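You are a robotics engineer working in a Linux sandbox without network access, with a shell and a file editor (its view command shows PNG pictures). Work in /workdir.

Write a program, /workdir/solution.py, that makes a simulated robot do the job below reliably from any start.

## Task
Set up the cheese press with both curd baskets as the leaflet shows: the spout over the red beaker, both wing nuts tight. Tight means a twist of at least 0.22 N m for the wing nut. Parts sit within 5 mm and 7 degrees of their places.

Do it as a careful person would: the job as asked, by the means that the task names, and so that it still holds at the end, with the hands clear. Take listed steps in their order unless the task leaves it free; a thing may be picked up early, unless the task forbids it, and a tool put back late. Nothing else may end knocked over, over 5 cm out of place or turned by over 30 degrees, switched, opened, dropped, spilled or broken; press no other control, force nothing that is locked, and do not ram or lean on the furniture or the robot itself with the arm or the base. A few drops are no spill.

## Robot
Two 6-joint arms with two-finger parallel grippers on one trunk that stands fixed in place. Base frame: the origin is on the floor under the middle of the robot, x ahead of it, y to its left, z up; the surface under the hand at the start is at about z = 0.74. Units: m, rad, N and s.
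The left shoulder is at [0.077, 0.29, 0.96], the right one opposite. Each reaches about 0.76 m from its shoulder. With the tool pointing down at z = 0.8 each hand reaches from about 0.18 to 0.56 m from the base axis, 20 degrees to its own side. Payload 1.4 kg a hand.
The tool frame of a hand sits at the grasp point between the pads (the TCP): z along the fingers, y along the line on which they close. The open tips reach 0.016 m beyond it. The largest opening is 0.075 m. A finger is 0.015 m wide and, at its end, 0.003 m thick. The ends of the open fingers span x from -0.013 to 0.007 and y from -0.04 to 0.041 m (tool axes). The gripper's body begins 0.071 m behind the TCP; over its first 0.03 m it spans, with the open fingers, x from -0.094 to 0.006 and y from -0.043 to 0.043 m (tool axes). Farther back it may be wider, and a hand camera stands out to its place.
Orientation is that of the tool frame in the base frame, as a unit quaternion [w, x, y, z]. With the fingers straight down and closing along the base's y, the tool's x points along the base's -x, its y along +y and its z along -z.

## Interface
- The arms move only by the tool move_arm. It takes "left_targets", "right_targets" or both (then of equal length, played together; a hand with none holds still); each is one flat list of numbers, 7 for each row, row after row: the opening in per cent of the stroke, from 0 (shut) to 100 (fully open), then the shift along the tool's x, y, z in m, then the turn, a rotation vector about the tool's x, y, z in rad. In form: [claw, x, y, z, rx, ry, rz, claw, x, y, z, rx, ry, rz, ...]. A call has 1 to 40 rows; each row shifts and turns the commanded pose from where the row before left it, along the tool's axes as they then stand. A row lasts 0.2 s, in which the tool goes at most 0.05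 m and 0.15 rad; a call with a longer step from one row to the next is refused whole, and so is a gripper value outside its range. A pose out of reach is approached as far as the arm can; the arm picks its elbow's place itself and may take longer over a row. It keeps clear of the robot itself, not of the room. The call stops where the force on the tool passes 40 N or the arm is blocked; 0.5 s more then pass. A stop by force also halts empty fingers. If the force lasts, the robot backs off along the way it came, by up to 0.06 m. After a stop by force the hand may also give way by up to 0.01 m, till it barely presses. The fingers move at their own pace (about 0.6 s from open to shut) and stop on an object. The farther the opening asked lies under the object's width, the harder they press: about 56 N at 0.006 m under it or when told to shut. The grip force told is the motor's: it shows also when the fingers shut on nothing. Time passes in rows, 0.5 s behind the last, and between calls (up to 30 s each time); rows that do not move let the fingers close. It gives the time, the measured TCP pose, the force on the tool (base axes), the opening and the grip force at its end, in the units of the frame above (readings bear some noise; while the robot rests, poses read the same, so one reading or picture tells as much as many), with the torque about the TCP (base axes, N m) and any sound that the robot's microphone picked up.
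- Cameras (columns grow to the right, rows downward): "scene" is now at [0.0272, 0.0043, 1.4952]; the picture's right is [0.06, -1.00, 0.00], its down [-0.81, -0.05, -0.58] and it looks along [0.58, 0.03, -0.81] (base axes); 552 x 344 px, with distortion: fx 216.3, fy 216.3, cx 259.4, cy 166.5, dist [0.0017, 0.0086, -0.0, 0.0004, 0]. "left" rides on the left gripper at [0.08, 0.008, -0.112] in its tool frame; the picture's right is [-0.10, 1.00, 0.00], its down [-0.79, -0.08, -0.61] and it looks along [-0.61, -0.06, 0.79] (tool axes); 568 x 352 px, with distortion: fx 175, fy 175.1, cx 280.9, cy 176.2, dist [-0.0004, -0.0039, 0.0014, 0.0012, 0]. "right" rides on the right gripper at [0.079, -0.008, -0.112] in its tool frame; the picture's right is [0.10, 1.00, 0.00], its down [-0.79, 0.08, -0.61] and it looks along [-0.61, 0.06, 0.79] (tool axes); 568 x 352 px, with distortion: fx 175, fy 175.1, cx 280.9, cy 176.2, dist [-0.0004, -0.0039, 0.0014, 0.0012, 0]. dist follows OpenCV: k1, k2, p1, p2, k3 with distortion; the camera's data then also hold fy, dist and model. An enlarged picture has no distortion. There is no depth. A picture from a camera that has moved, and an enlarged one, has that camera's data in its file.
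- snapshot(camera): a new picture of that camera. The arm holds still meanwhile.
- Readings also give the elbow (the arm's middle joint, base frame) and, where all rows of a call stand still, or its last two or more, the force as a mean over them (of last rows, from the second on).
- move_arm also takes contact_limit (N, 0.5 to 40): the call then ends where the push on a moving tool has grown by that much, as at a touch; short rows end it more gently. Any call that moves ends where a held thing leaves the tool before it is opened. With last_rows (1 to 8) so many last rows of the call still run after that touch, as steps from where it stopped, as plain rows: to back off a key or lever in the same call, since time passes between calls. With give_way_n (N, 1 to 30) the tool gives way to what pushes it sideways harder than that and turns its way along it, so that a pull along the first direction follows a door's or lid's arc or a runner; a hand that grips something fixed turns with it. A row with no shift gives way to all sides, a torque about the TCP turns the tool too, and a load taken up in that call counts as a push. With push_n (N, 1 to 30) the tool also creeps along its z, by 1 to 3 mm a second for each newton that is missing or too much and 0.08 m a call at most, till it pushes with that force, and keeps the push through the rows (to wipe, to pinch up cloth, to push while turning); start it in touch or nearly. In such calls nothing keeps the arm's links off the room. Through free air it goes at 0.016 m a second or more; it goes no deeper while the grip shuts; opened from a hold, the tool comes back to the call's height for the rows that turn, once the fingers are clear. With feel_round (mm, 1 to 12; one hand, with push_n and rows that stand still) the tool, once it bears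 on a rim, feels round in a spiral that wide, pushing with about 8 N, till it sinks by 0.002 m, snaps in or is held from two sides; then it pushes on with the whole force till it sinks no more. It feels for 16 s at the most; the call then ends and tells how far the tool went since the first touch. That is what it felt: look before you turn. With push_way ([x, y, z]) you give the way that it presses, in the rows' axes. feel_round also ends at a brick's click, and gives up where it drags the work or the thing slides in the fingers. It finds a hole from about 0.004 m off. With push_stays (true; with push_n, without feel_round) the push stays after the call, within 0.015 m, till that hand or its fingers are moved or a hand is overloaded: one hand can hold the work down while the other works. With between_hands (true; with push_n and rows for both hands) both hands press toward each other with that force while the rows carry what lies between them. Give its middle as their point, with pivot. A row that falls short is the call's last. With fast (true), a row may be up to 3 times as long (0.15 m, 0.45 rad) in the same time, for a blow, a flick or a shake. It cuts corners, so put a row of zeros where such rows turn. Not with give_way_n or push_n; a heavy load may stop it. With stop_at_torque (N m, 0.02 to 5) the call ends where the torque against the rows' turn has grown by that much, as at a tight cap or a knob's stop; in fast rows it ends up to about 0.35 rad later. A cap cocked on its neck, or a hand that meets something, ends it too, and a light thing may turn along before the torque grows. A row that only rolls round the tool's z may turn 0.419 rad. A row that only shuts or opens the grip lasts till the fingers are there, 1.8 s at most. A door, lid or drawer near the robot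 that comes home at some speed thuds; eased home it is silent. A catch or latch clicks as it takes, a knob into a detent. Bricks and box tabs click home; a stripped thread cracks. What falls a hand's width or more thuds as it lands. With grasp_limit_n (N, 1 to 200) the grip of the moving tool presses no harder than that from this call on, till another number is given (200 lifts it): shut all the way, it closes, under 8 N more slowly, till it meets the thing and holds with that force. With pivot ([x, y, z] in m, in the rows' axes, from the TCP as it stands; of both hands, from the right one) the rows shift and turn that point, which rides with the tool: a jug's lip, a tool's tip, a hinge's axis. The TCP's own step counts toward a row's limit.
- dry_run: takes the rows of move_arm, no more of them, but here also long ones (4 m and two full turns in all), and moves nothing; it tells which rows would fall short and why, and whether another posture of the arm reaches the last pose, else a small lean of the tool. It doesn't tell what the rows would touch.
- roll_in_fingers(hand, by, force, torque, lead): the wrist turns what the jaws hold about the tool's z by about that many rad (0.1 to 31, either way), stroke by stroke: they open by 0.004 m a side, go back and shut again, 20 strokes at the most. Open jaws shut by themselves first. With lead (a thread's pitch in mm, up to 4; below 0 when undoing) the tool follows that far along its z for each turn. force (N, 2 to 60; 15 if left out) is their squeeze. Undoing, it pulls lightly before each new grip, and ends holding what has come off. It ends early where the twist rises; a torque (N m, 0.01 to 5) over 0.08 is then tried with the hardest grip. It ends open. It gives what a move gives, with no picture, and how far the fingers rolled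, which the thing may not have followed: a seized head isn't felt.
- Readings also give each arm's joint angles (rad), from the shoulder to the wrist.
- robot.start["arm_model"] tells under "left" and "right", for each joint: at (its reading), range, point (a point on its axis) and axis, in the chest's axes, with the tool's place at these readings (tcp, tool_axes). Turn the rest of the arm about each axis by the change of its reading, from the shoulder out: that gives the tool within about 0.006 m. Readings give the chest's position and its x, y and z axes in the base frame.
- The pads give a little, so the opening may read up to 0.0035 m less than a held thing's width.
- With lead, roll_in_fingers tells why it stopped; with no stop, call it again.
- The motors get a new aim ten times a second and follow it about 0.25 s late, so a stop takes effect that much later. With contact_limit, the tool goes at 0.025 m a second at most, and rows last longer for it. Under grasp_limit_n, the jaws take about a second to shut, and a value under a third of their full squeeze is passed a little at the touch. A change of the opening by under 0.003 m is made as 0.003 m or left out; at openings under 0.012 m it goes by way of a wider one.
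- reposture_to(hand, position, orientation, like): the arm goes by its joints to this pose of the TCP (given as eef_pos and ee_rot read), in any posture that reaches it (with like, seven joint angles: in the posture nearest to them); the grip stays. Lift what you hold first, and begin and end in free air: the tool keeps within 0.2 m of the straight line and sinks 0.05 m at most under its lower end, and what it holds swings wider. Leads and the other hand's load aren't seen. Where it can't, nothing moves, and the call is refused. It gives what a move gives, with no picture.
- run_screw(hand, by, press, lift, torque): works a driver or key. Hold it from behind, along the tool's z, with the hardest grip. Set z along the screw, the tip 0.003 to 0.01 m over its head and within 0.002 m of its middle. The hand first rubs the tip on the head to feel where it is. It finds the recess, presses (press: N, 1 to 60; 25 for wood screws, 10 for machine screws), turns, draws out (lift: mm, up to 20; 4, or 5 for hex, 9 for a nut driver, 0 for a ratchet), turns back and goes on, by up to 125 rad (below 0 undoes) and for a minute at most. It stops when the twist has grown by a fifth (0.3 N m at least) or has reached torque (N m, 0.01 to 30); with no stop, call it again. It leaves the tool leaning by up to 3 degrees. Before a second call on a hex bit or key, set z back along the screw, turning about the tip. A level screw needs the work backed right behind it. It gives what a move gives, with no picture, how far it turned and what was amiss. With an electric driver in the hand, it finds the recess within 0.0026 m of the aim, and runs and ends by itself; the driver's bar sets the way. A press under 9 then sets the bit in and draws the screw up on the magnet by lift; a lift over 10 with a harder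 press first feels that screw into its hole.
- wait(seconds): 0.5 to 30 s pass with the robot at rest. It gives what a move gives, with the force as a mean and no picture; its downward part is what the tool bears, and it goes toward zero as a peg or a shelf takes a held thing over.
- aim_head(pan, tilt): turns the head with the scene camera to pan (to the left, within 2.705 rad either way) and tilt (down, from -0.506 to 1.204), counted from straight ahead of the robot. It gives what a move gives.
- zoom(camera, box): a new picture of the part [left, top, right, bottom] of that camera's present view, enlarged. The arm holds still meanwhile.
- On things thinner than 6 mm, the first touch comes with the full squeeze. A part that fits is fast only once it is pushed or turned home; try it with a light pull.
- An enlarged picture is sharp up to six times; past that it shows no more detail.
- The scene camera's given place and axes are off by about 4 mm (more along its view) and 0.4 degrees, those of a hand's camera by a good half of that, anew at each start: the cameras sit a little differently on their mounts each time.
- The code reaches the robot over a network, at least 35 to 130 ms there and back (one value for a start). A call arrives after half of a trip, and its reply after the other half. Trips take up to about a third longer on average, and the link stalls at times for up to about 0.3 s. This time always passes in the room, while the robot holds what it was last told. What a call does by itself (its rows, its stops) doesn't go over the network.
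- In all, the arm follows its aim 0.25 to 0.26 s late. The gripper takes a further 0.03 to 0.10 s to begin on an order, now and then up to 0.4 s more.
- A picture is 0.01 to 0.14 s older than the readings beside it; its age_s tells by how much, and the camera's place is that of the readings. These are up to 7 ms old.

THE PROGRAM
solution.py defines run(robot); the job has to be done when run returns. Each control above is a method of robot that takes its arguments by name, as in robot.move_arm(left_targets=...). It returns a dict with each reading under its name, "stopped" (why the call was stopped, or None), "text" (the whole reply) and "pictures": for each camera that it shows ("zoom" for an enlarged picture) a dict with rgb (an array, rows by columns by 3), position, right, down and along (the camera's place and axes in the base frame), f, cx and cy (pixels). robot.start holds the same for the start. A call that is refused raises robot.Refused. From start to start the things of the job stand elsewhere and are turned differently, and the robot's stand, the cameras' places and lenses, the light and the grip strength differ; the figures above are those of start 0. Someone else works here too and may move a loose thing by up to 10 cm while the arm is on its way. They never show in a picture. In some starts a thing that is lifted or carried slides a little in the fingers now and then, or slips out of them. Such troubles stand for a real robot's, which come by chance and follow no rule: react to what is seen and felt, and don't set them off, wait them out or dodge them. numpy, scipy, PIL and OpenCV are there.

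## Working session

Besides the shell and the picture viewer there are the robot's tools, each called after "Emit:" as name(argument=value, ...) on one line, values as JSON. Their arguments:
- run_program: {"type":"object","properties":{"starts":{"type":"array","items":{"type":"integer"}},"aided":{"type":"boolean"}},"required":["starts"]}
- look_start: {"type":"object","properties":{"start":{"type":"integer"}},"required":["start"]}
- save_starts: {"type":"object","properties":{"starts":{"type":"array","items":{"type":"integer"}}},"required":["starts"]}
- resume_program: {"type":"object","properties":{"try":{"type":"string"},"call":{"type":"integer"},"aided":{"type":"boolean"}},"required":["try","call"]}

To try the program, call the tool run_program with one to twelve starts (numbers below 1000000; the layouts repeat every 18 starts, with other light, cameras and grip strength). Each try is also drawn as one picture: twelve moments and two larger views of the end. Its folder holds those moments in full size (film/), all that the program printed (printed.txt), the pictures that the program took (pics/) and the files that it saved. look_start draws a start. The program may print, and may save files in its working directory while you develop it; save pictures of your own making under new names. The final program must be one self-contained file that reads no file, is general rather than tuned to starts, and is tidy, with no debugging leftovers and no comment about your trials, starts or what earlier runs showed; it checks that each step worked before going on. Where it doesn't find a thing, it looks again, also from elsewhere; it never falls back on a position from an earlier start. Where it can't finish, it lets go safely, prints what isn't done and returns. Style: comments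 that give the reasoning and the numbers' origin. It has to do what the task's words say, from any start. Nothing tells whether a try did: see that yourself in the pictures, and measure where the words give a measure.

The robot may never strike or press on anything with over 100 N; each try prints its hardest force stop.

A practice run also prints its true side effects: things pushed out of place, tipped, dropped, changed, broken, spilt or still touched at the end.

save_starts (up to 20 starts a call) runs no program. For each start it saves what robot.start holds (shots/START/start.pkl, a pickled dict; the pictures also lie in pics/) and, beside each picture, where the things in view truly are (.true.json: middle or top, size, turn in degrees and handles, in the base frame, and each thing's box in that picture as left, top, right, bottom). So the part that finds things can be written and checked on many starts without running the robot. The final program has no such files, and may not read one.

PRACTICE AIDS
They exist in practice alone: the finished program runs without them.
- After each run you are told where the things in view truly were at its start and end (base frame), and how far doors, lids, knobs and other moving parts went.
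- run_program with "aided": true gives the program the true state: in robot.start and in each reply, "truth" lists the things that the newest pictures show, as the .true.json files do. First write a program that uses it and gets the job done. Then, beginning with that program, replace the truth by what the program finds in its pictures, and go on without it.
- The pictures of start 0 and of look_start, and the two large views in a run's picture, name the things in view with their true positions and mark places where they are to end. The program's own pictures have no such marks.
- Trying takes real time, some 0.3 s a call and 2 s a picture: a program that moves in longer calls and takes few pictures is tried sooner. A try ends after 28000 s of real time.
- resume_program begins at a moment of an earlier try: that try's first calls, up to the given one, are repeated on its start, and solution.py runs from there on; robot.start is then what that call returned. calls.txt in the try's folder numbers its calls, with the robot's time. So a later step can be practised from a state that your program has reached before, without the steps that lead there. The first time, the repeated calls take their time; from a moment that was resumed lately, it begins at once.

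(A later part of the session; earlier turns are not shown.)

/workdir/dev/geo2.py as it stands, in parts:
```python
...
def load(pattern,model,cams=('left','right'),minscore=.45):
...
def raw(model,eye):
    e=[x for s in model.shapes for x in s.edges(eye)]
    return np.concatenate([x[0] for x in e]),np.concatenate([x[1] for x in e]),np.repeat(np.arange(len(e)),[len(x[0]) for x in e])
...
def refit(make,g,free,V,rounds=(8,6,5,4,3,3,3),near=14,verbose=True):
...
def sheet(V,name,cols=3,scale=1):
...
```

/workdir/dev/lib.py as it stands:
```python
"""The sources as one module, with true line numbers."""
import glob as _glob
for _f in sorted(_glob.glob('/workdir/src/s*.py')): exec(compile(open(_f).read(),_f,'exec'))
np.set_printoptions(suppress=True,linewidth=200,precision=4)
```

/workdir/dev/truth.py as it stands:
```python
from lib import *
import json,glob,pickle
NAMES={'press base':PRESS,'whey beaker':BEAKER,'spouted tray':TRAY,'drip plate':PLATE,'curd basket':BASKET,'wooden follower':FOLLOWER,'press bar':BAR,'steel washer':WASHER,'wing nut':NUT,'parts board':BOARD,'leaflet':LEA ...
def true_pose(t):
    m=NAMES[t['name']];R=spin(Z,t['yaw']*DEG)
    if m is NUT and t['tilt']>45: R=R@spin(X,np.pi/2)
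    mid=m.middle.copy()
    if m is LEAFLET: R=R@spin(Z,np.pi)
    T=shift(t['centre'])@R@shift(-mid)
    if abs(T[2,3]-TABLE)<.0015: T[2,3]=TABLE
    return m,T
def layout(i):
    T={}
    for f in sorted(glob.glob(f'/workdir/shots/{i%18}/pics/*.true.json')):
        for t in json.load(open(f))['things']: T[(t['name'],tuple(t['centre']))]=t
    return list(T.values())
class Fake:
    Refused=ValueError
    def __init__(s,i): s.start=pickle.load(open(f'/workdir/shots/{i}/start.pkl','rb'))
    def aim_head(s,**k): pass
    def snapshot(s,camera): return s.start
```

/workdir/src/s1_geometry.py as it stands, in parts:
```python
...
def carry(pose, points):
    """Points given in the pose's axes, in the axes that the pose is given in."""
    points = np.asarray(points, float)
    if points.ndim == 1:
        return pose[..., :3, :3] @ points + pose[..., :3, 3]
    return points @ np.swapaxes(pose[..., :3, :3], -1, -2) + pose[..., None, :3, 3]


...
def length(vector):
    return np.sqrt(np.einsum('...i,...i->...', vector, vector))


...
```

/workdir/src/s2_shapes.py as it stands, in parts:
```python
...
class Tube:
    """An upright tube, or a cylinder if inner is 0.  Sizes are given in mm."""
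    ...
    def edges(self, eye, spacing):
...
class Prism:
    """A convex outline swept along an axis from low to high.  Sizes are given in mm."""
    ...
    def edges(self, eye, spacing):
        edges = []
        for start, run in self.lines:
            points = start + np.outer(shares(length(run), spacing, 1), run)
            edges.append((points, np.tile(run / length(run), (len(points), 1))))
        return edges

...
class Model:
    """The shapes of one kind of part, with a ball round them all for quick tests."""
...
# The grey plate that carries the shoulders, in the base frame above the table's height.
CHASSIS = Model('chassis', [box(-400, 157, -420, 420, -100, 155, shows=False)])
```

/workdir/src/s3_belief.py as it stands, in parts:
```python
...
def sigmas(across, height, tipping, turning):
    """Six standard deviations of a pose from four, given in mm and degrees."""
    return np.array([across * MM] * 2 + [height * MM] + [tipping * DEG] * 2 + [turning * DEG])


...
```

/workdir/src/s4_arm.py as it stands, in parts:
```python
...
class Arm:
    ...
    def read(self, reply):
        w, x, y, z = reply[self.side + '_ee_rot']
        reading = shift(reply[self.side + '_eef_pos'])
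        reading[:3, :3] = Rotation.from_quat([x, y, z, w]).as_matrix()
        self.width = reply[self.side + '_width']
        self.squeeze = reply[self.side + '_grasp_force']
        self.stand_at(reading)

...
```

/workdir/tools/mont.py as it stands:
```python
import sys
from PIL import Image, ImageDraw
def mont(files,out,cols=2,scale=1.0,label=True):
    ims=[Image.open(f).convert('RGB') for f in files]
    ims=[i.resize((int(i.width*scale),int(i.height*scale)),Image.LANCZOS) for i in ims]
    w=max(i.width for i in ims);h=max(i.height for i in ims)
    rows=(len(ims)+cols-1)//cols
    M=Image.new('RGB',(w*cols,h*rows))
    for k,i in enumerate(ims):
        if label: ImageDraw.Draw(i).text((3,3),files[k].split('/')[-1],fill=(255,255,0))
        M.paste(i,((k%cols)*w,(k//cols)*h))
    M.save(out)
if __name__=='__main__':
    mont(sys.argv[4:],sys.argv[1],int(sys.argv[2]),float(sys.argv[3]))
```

View /workdir/view/c.png

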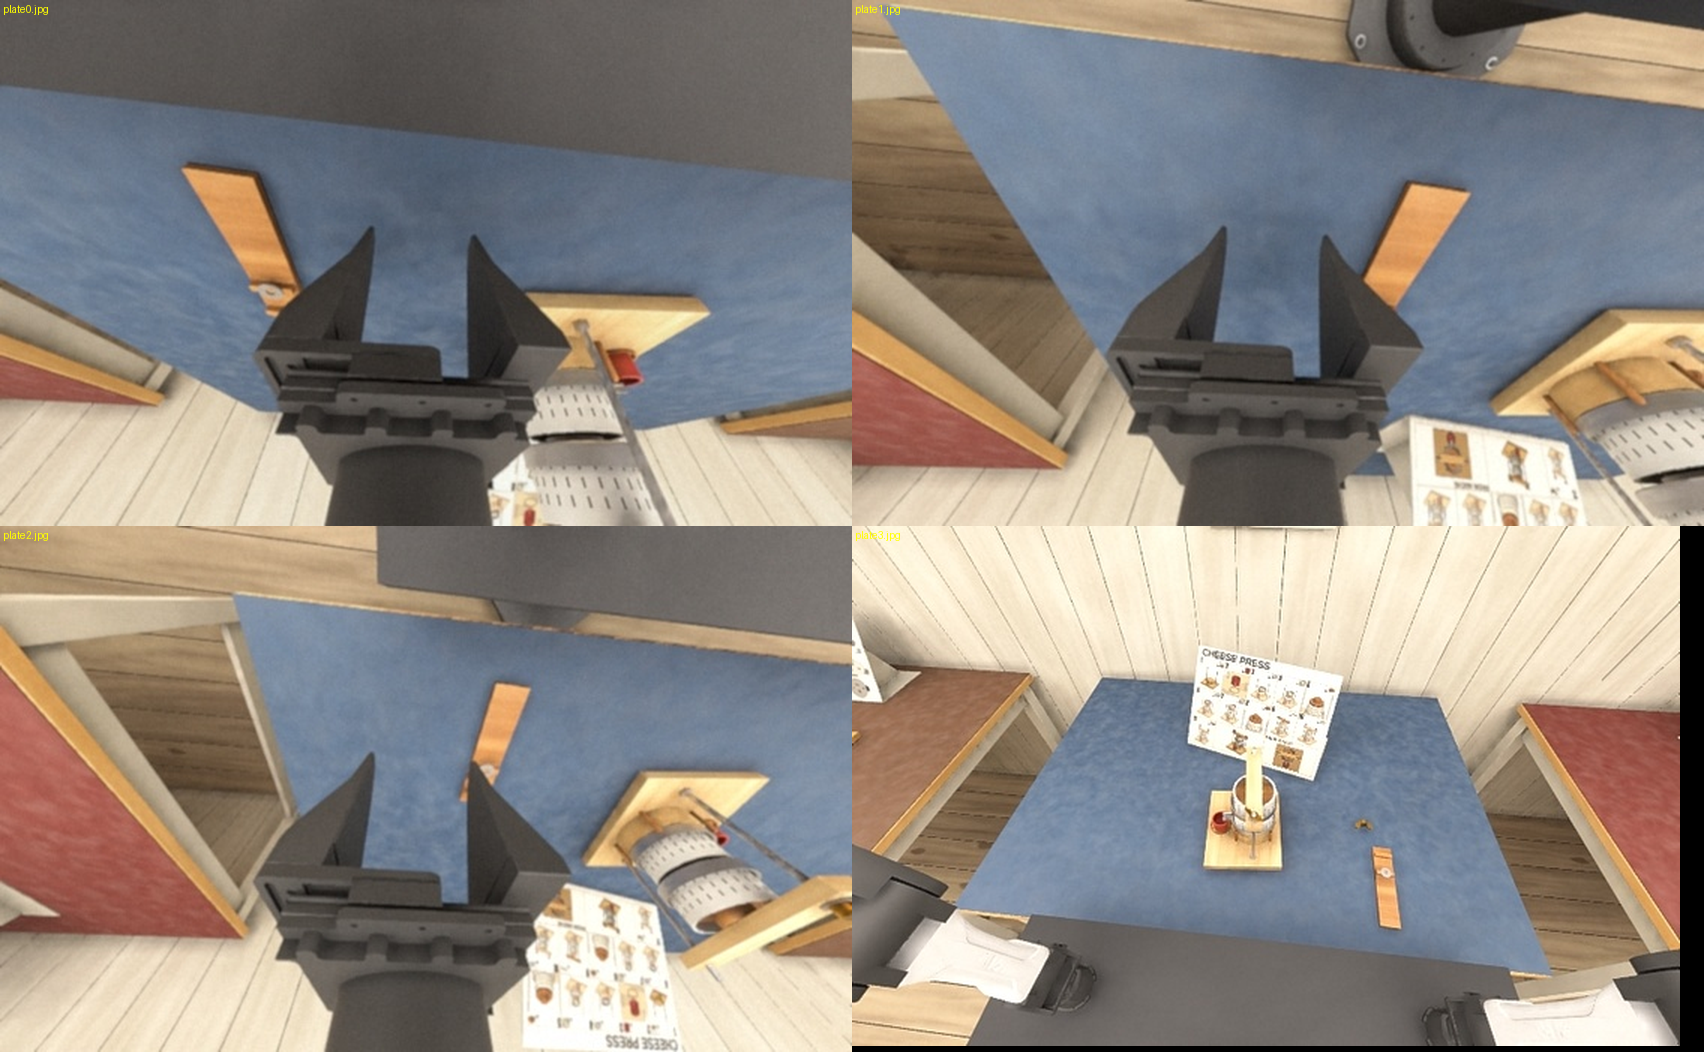

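```bash
cd /workdir/dev; cat > t12.py <<'E'
from truth import *
D=pickle.load(open('../runs/020_start1/plate.pkl','rb'))
def ray(k,u,v):
    rgb,f,c,T=D[k];d=T[:3,:3]@np.r_[(np.array([u,v])-c)/f,1];return T[:3,3],d
pts={0:[(10/1.5,87/1.5),(840/1.5,179/1.5)],2:[(378/1.5,(583-526)/1.5),(840/1.5,(641-526)/1.5)],3:[((1032-852)/1.5,(914-526)/1.5),((1512-852)/1.5,(967-526)/1.5)],1:[((1590-852)/1.5,12/1.5),((1700-852)/1.5,32/1.5)]}
for k,ps in pts.items():
    for p in ps:
        o,d=ray(k,*p);print(k,o.round(3),[(z,(o+d*(z-o[2])/d[2])[:2].round(3)) for z in(.893,.87,.85,.8)])
E
python t12.py; grep -v steer ../runs/020_start1/log.txt | cut -c1-150 | sed -n 5,32p
```

```text
0 [ 0.151 -0.155  0.896] [(0.893, array([ 0.152, -0.158])), (0.87, array([ 0.16 , -0.192])), (0.85, array([ 0.167, -0.221])), (0.8, array([ 0.184, -0.293]))]
0 [ 0.151 -0.155  0.896] [(0.893, array([ 0.152, -0.15 ])), (0.87, array([ 0.16 , -0.109])), (0.85, array([ 0.167, -0.074])), (0.8, array([0.184, 0.015]))]
2 [ 0.17  -0.405  1.062] [(0.893, array([ 0.162, -0.429])), (0.87, array([ 0.161, -0.432])), (0.85, array([ 0.16 , -0.435])), (0.8, array([ 0.158, -0.442]))]
2 [ 0.17  -0.405  1.062] [(0.893, array([ 0.162, -0.154])), (0.87, array([ 0.161, -0.119])), (0.85, array([ 0.16 , -0.089])), (0.8, array([ 0.158, -0.015]))]
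3 [0.03  0.006 1.502] [(0.893, array([0.157, 0.409])), (0.87, array([0.162, 0.424])), (0.85, array([0.166, 0.438])), (0.8, array([0.177, 0.471]))]
3 [0.03  0.006 1.502] [(0.893, array([ 0.155, -0.416])), (0.87, array([ 0.16 , -0.432])), (0.85, array([ 0.164, -0.446])), (0.8, array([ 0.174, -0.481]))]
1 [ 0.188 -0.406  0.912] [(0.893, array([ 0.184, -0.389])), (0.87, array([ 0.179, -0.369])), (0.85, array([ 0.174, -0.351])), (0.8, array([ 0.162, -0.306]))]
1 [ 0.188 -0.406  0.912] [(0.893, array([ 0.184, -0.382])), (0.87, array([ 0.179, -0.353])), (0.85, array([ 0.174, -0.328])), (0.8, array([ 0.163, -0.265]))]
[ 830   936s  490] CHECKPOINT a call 830
[ 830   936s  490] plan right 3.1688501703948284 True
[ 831   942s  492] travel right to [ 0.355 -0.299  0.808] q [-0.26  0.27  0.8  -1.2   0.71  1.37]
[ 833   944s  493] settle right miss [ 1.4 -0.6  1.3] 0.18
[ 834   944s  494]   fit 1 right washer n=116 sc=0.98 d=[-1.3 -0.3 -0.6] [-0.   0.2 -0. ] chi=0.9 sig=[2.3 2.5 0.7]
[ 835   945s  495] settle right miss [ 0.1 -1.1  0.6] 0.19
[ 836   945s  495]   fit 2 right washer n=124 sc=0.96 d=[0.3 0.  0.1] [-0.1 -0.   0. ] chi=0.7 sig=[0.9 0.5 0.5]
[ 841   949s  497] settle right miss [ 0.5 -0.8  0.4] 0.13
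[ 846   954s  499] lower right above -0.6 miss [0.4 0.2 0.6] F [1.6, -0.2, 1.2]
[ 847   955s  501] grip right 0.0 -> 21.6 21.1N
[ 849   957s  504]   fit 3 right washer n=101 sc=0.97 d=[-0.3  1.2 -0. ] [ 0.1 -0.1 -0. ] chi=0.8 sig=[1.5 1.5 1.6]
[ 850   962s  510] travel right to [0.533 0.037 0.995] q [ 0.65  0.72 -0.64 -0.87 -0.07 -0.03]
[ 852   964s  513] settle right miss [ 1.3  0.1 -0.2] 0.22
[ 853   964s  513]   fit 4 right washer n=99 sc=0.96 d=[ 0.3  0.3 -0.1] [-0.1  0.1  0. ] chi=0.4 sig=[1.2 0.5 0.4]
[ 853   964s  514]   fit 4 right bar n=278 sc=0.87 d=[0.3 0.2 0.3] [-0.1 -0.3  0.3] chi=2.5 sig=[0.9 1.  1. ]
[ 853   964s  514]   fit 4 right press n=57 sc=0.79 d=[ 0.1 -0.  -0.1] [ 0.  0. -0.] chi=0.7 sig=[0.6 0.5 0.4]
[ 854   964s  514]   fit 5 scene washer not in view
[ 854   964s  515]   fit 5 scene bar n=162 sc=0.85 d=[-0.1 -0.7  0.1] [ 0.   0.  -0.2] chi=5.4 sig=[0.2 0.1 0.3]
[ 854   964s  515]   fit 5 scene press not in view
[ 857   968s  518] settle right miss [-0.  -0.2  1.7] 0.21
[ 858   968s  519]   fit 6 right washer n=99 sc=0.95 d=[ 0.3  0.3 -0.1] [-0.1  0.1  0. ] chi=0.4 sig=[1.1 0.5 0.4]
[ 858   968s  519]   fit 6 right bar n=283 sc=0.85 d=[ 0.7 -0.7  0.3] [ 0.3 -0.2 -0. ] chi=3.4 sig=[0.5 0.5 0.5]
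[ 858   968s  519]   fit 6 right press n=60 sc=0.71 d=[ 0.2 -0.3  0.1] [ 0.   0.  -0.1] chi=2.7 sig=[0.5 0.5 0.2]
[ 859   968s  520]   fit 7 scene washer not in view
[ 859   968s  520]   fit 7 scene bar n=148 sc=0.87 d=[-0.  -0.4  0.1] [ 0.   0.  -0.1] chi=4.0 sig=[0.2 0.1 0.2]
[ 859   968s  520]   fit 7 scene press not in view
[ 865   973s  527] settle right miss [0.1 0.1 1. ] 0.15
[ 873   980s  537] lower right above -3.7 miss [1.5 0.1 3.7] F [6.1, 5.1, 2.1]
```

```bash
cd /workdir; sed -i 's/box(-400, 157, -420, 420, -100, 155/box(-400, 162, -432, 432, -100, 130/' src/s2_shapes.py; cat dev/geo2.py; rm -f view/*; python tools/mont.py view/d.png 3 1.1 runs/020_start1/fits/0{11,12,13,19,21,22,23,26,29}.jpg
```

```text
"""Joint refit of part sizes from logged fits."""
from truth import *
from scipy.spatial import cKDTree
def load(pattern,model,cams=('left','right'),minscore=.45):
    V=[]
    for p in pattern.split():
      for f in sorted(glob.glob(p)):
        d=pickle.load(open(f,'rb'))
        if d['model']==model and d['cam'] in cams and d['score']>minscore:
            d['pic']=Picture(None,cv2.imdecode(d['png'],1),d['f'],d['centre']);d['name']=f
            d['vis']=cKDTree(d['pic'].project(carry(d['pose'],d['outline'][0])));V.append(d)
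    return V
def raw(model,eye):
    e=[x for s in model.shapes for x in s.edges(eye)]
    return np.concatenate([x[0] for x in e]),np.concatenate([x[1] for x in e]),np.repeat(np.arange(len(e)),[len(x[0]) for x in e])
def lin(v,P,T):
    f=Fit.__new__(Fit);f.picture=v['pic'];f.points=P;f.tangents=T
    return f.linearise(v['pose'])
def refit(make,g,free,V,rounds=(8,6,5,4,3,3,3),near=14,verbose=True):
    for L in rounds:
        m=make(g);ms=[make({**g,k:g[k]+1e-3}) for k in free];A=[];out=[]
        for v in V:
            eye=inverse(v['pose'])[:3,3];P,T,E=raw(m,eye);ok=~m.hides(P,eye)
            uv=v['pic'].project(carry(v['pose'],P));ok&=v['pic'].inside(uv)&(v['vis'].query(uv)[0]<near)
            uv,n,mv=lin(v,P[ok],T[ok]);e,w=v['pic'].nearest_edges(uv,n,L)
            Jg=np.stack([((v['pic'].project(carry(v['pose'],raw(m2,eye)[0][ok]))-uv)*n).sum(1)/1e-3 for m2 in ms],1)
            A.append((np.einsum('ni,nij->nj',n,mv),Jg,e,w,E[ok]));v['uv']=uv
        xg=np.zeros(len(free));xs=[np.zeros(6)]*len(V)
        for it in range(8):
            H=np.eye(len(free))/4;b=np.zeros(len(free));keep=[]
            for (Jp,Jg,e,w,_),x in zip(A,xs):
                r=e-Jp@x-Jg@xg;ww=w/(1+(r/max(.6,L*.25))**2)**1.5
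                Hi=np.linalg.inv((Jp.T*ww)@Jp+np.diag(1/sigmas(5,5,3,3)**2));C=(Jp.T*ww)@Jg;bp=(Jp.T*ww)@e
                H+=(Jg.T*ww)@Jg-C.T@Hi@C;b+=(Jg.T*ww)@e-C.T@Hi@bp;keep.append((Hi,C,bp))
            xg=np.linalg.solve(H,b);xs=[Hi@(bp-C@xg) for Hi,C,bp in keep]
        for v,x in zip(V,xs): v['pose']=v['pose']@nudge(x)
        for k,x in zip(free,xg): g[k]+=x
        R=np.concatenate([e-Jp@x-Jg@xg for (Jp,Jg,e,w,_),x in zip(A,xs)]);W=np.concatenate([a[3] for a in A])
    print(len(V),'views score %.3f'%np.mean(W*np.exp(-.5*(R/.8)**2)),{k:round(float(g[k]),2) for k in free})
    if verbose:
        E=np.concatenate([a[4] for a in A])
        print('  edges',' '.join(f'{k}:{(E==k).sum()}/{np.mean((W*np.exp(-.5*(R/.8)**2))[E==k]):.2f}' for k in np.unique(E) if (E==k).sum()>8))
    return g
def sheet(V,name,cols=3,scale=1):
    ims=[]
    for v in V:
        im=cv2.resize(v['pic'].rgb,(568*scale,352*scale),interpolation=cv2.INTER_CUBIC);k=np.array([568,352])*scale/v['pic'].size
        for u in v['uv']: cv2.circle(im,tuple((((u+.5)*k-.5)*16).astype(int)),12,(0,255,0),-1,cv2.LINE_AA,4)
        ims.append(im)
    ims+=[ims[0]*0]*(-len(ims)%cols)
    cv2.imwrite(f'/workdir/view/{name}.png',np.vstack([np.hstack(ims[i:i+cols]) for i in range(0,len(ims),cols)])[...,::-1])
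```

View /workdir/view/d.png

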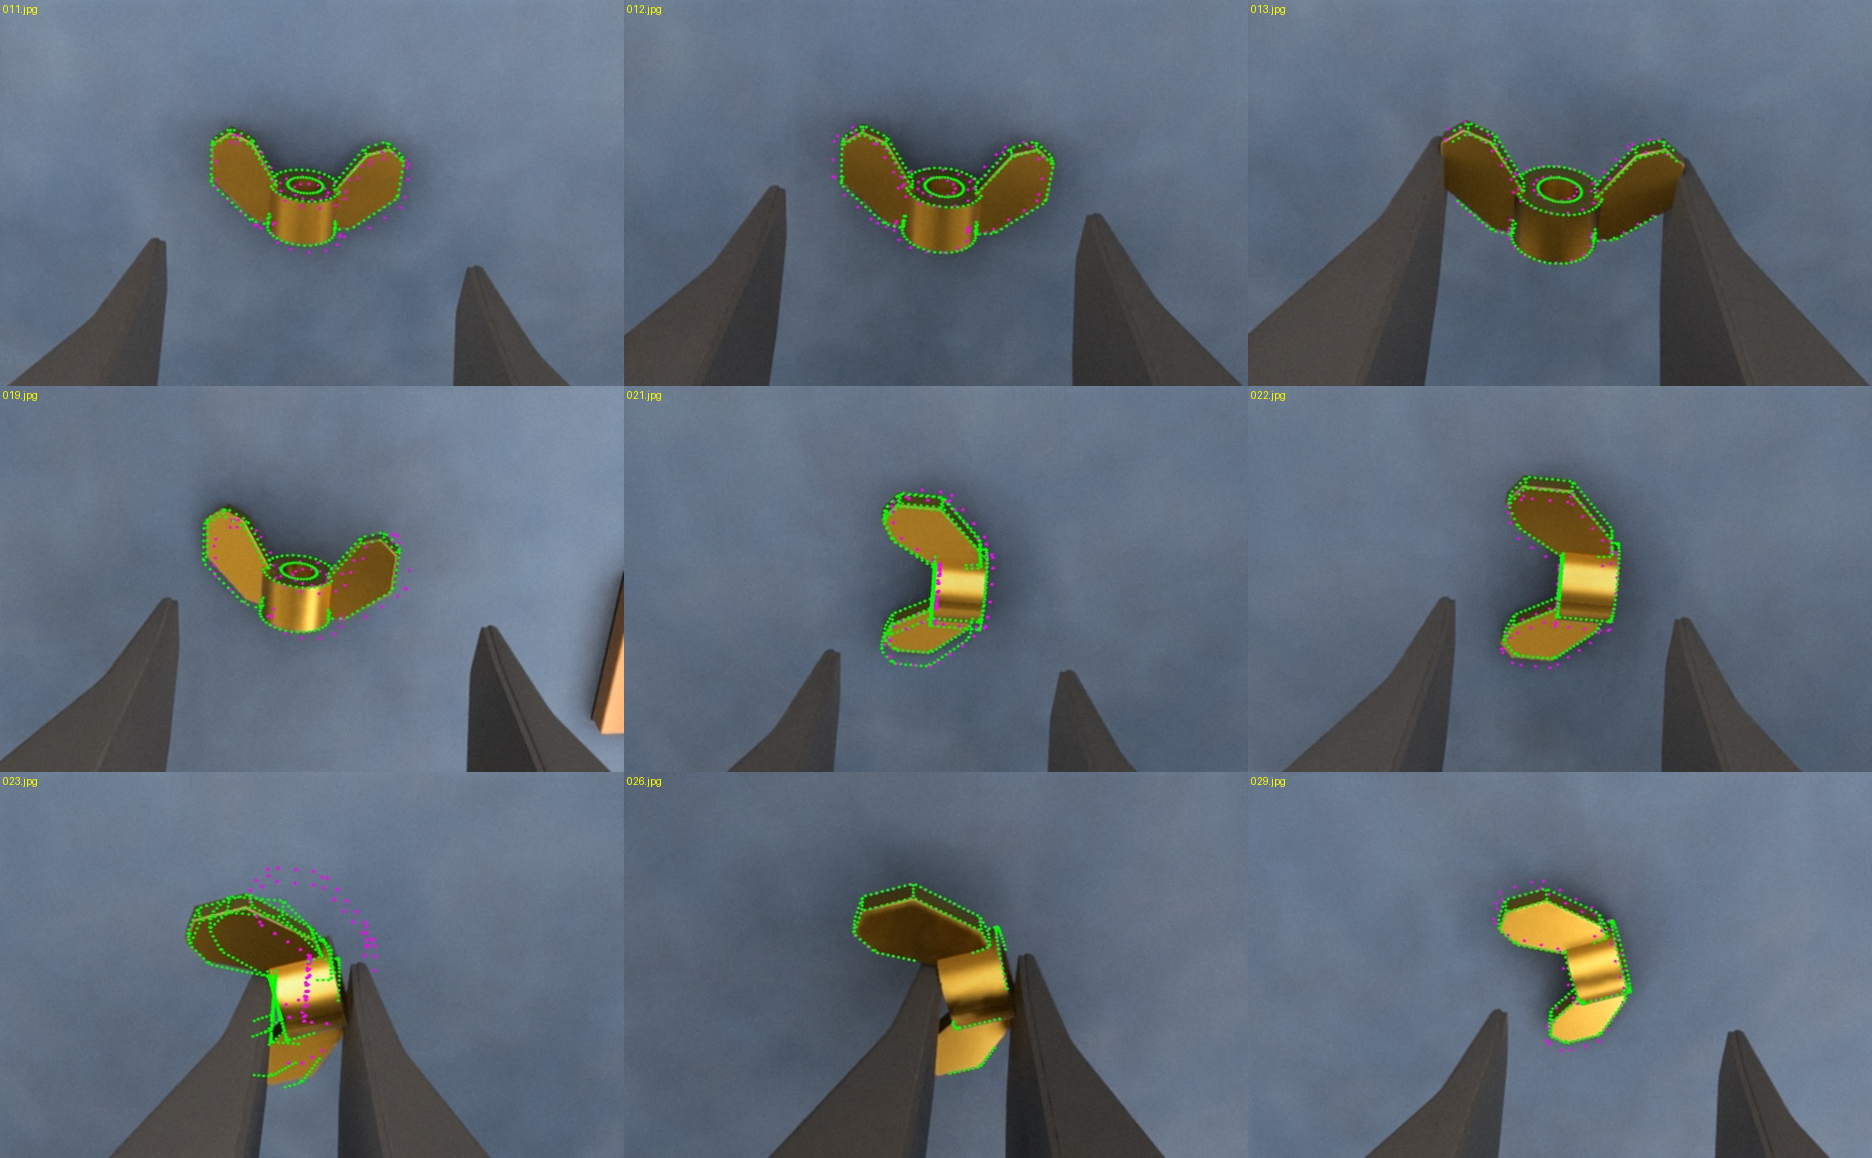

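```bash
cd /workdir/dev; cat > t13.py <<'E'
from truth import *
for t in layout(1)+layout(0)[-4:]:
    m=NAMES[t['name']];print(t['name'],t['size'],(m.hull.max(0)-m.hull.min(0)).round(4),t.get('foot_top_z'),t['tilt'])
for f in sorted(glob.glob('../runs/020_start1/fits/*.pkl'))+sorted(glob.glob('../runs/017_start1/fits/*.pkl')):
    d=pickle.load(open(f,'rb'))
    if d['model'] in('wing nut','washer') and d['cam']!='scene' and d['truth']:
        m={'wing nut':NUT,'washer':WASHER}[d['model']];c=carry(d['campose']@d['pose'],m.middle);t=min(d['truth'],key=lambda t:length(c-t['centre']))
        v=c-d['campose'][:3,3];e=c-t['centre'];print(f[-9:],d['model'],(e*1e3).round(1),'along %.1f of %.0f'%(e@v/length(v)*1e3,length(v)*1e3),round(d['score'],2),t.get('foot_top_z'))
E
python t13.py
```

```text
press base [0.224, 0.188, 0.223] [0.224 0.188 0.219] [0.74, 0.963] 0
whey beaker [0.044, 0.044, 0.032] [0.044 0.044 0.032] [0.74, 0.772] 0
spouted tray [0.11, 0.131, 0.018] [0.11  0.131 0.018] [0.74, 0.758] 0
drip plate [0.11, 0.11, 0.025] [0.11  0.11  0.025] [0.74, 0.765] 0
curd basket [0.096, 0.096, 0.052] [0.096 0.096 0.052] [0.74, 0.792] 0
wooden follower [0.085, 0.085, 0.032] [0.085 0.085 0.032] [0.74, 0.772] 0
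curd basket [0.096, 0.096, 0.052] [0.096 0.096 0.052] [0.74, 0.792] 0
wooden follower [0.085, 0.085, 0.032] [0.085 0.085 0.032] [0.74, 0.772] 0
press bar [0.216, 0.034, 0.018] [0.216 0.034 0.018] [0.74, 0.758] 0
steel washer [0.024, 0.024, 0.002] [0.024 0.024 0.002] [0.756, 0.758] 0
steel washer [0.024, 0.024, 0.002] [0.024 0.024 0.002] [0.756, 0.758] 0
wing nut [0.044, 0.017, 0.023] [0.044  0.0166 0.023 ] [0.74, 0.757] 90
wing nut [0.044, 0.017, 0.023] [0.044  0.0166 0.023 ] [0.748, 0.771] 0
parts board [0.044, 0.19, 0.016] [0.044 0.19  0.016] [0.74, 0.756] 0
steel washer [0.024, 0.024, 0.002] [0.024 0.024 0.002] [0.756, 0.758] 0
wing nut [0.044, 0.017, 0.023] [0.044  0.0166 0.023 ] [0.74, 0.757] 90
wing nut [0.044, 0.017, 0.023] [0.044  0.0166 0.023 ] [0.748, 0.765] 90
parts board [0.044, 0.19, 0.016] [0.044 0.19  0.016] [0.74, 0.756] 0
001_1.pkl washer [-1.3 -0.3 -0.6] along -0.4 of 160 0.98 [0.756, 0.758]
002_1.pkl washer [-0.3 -0.4  0. ] along -0.5 of 152 0.96 [0.756, 0.758]
003_1.pkl washer [-0.2  0.7 -0.3] along 0.6 of 147 0.97 [0.791, 0.793]
004_1.pkl washer [ 2.4  1.5 -1.2] along 3.0 of 147 0.96 [0.982, 0.985]
006_1.pkl washer [ 3.4 -0.7 -1. ] along 2.4 of 147 0.95 [0.968, 0.971]
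008_1.pkl washer [ 2.4 -0.6 -2.1] along 2.0 of 147 0.87 [0.949, 0.952]
009_1.pkl washer [ 1.4 -1.2 -2.4] along 1.5 of 166 0.8 [0.945, 0.947]
011_1.pkl wing nut [-0.5 -1.3 -2.3] along 1.8 of 186 0.65 [0.74, 0.757]
012_1.pkl wing nut [-0.2  0.8 -1.9] along 1.6 of 167 0.62 [0.74, 0.757]
013_1.pkl wing nut [ 0.6 -0.1 -3.3] along 3.1 of 147 0.67 [0.772, 0.789]
014_1.pkl wing nut [-0.9 -0.5 -2.7] along 1.9 of 147 0.64 [0.763, 0.782]
016_1.pkl wing nut [-0.9  0.2 -3.5] along 3.1 of 147 0.63 [0.754, 0.773]
018_1.pkl wing nut [-1.4  0.4 -3.2] along 2.9 of 146 0.62 [0.739, 0.758]
019_1.pkl wing nut [-1.3  0.1 -3.4] along 3.1 of 181 0.6 [0.734, 0.763]
021_1.pkl wing nut [ 0.6 -1.9 -2.5] along 2.7 of 181 0.55 [0.734, 0.763]
021_2.pkl wing nut [ 0.2 -1.9 -4.9] along 4.5 of 183 0.68 [0.734, 0.763]
022_1.pkl wing nut [-1.3 -0.9 -5.8] along 5.0 of 167 0.63 [0.734, 0.763]
023_1.pkl wing nut [-0.1 -2.2 -3. ] along 2.8 of 145 0.41 [0.773, 0.803]
023_2.pkl wing nut [ 0.2 -2.  -3.5] along 3.4 of 146 0.59 [0.773, 0.803]
024_1.pkl wing nut [-0.5  1.2 -1.9] along 2.3 of 146 0.52 [0.759, 0.786]
024_2.pkl wing nut [-1.9  0.3 -0.9] along 1.0 of 145 0.72 [0.759, 0.786]
026_1.pkl wing nut [-0.2 -0.2 -0.3] along 0.1 of 144 0.76 [0.748, 0.771]
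028_1.pkl wing nut [-0.4 -0.   0. ] along -0.1 of 144 0.72 [0.737, 0.76]
029_1.pkl wing nut [-0.5  0.  -1. ] along 0.9 of 183 0.7 [0.734, 0.763]
001_1.pkl wing nut [-0.  -2.  -0.2] along 0.2 of 176 0.69 [0.748, 0.771]
002_1.pkl wing nut [ 0.3 -1.3  0.1] along 0.1 of 165 0.68 [0.748, 0.771]
003_1.pkl wing nut [ 1.1 -1.4 -0.2] along 0.9 of 149 0.71 [0.785, 0.808]
004_1.pkl wing nut [ 1.1  0.4 -1. ] along 1.1 of 149 0.72 [0.981, 1.005]
006_1.pkl wing nut [ 1.2  0.3 -0.6] along 0.7 of 149 0.7 [0.963, 0.986]
008_1.pkl wing nut [ 3.9 -1.2 -1.7] along 4.1 of 166 0.67 [0.952, 0.975]
```

```bash
cd /workdir/dev; sed -i 's/s.edges(eye)\]/s.edges(eye,SP)]/; s/^def raw/SP=.0008\ndef raw/' geo2.py
python - <<'E'
s=open('/workdir/dev/geo2.py').read()
s=s.replace("for (Jp,Jg,e,w,_),x in zip(A,xs):\n                r=","for (Jp,Jg,e,w,_),x,v in zip(A,xs,V):\n                r=")
s=s.replace("Hi=np.linalg.inv((Jp.T*ww)@Jp+np.diag(1/sigmas(5,5,3,3)**2));C=(Jp.T*ww)@Jg;bp=(Jp.T*ww)@e","""Hp=(Jp.T*ww)@Jp+np.diag(1/sigmas(5,5,3,3)**2);C=(Jp.T*ww)@Jg;bp=(Jp.T*ww)@e
                if 'range' in v:
                    c=carry(v['pose'],m.middle);a=np.r_[c/length(c)@v['pose'][:3,:3],0,0,0];Hp=Hp+np.outer(a,a)/.0003**2;bp=bp+a*(v['range']-length(c))/.0003**2
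                Hi=np.linalg.inv(Hp)""")
s=s.replace("def raw(model,eye):\n    e=[x for s in model.shapes for x in s.edges(eye,SP)]","def raw(model,eye):\n    e=[x for s in model.shapes for x in s.edges(eye,SP)]")
open('/workdir/dev/geo2.py','w').write(s)
E
cat > t14.py <<'E'
from geo2 import *
import lib
lib.shares=lambda span,spacing,least:(np.arange(48 if least==16 else 8)+.5)/(48 if least==16 else 8)
V=load('../runs/020_start1/fits/0[12]*_1.pkl ../runs/017_start1/fits/*.pkl ../runs/019_start1/fits/00[2-7]*.pkl','wing nut',minscore=.58)
for v in V:
    c=carry(v['campose']@v['pose'],NUT.middle);t=min(v['truth'],key=lambda t:length(c-t['centre']))
    if c[2]<.85: v['range']=length(t['centre']-v['campose'][:3,3])
def make(g):
    W=[(g[f'x{i}'],g[f'z{i}']) for i in range(7)]
    return Model('n',[Tube(g['r'],g['ri'],g['lo'],g['h']),*[Prism(np.multiply(W,[s,1]),-g['t'],g['t'],axis=Y) for s in(-1,1)]])
g=dict(r=8.3,ri=4.2,lo=0,h=11.5,t=2,**{f'x{i}':p[0] for i,p in enumerate(WING)},**{f'z{i}':p[1] for i,p in enumerate(WING)})
g=refit(make,g,[k for k in g if k not in('lo','x0','z0','x6')],V,rounds=(4,3,3,3))
sheet(V[:16:2],'n',cols=4)
E
rm -f ../view/*; python t14.py
```

```text
23 views score 0.737 {'r': 8.38, 'ri': 4.23, 'h': 11.05, 't': 1.84, 'x1': 12.01, 'x2': 21.9, 'x3': 21.91, 'x4': 18.09, 'x5': 12.91, 'z1': 2.14, 'z2': 11.14, 'z3': 19.93, 'z4': 22.97, 'z5': 20.95, 'z6': 11.46}
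  edges 0:834/0.84 1:891/0.84 2:630/0.81 3:106/0.78 4:47/0.78 5:102/0.76 6:111/0.85 7:114/0.34 8:93/0.87 9:116/0.81 10:67/0.49 11:102/0.81 12:106/0.82 13:87/0.54 14:174/0.77 15:184/0.83 16:152/0.55 17:156/0.84 18:184/0.85 19:184/0.57 20:152/0.73 21:175/0.87 22:161/0.58 23:32/0.30 24:45/0.45 25:148/0.37 26:63/0.85 27:109/0.81 28:99/0.61 29:76/0.78 30:118/0.84 31:65/0.54 32:67/0.63 33:119/0.83 34:75/0.61 35:154/0.70 36:166/0.83 37:150/0.61 38:168/0.81 39:168/0.77 40:168/0.56 41:159/0.70 42:174/0.80 43:168/0.65 44:37/0.43 45:41/0.33 46:146/0.33
```

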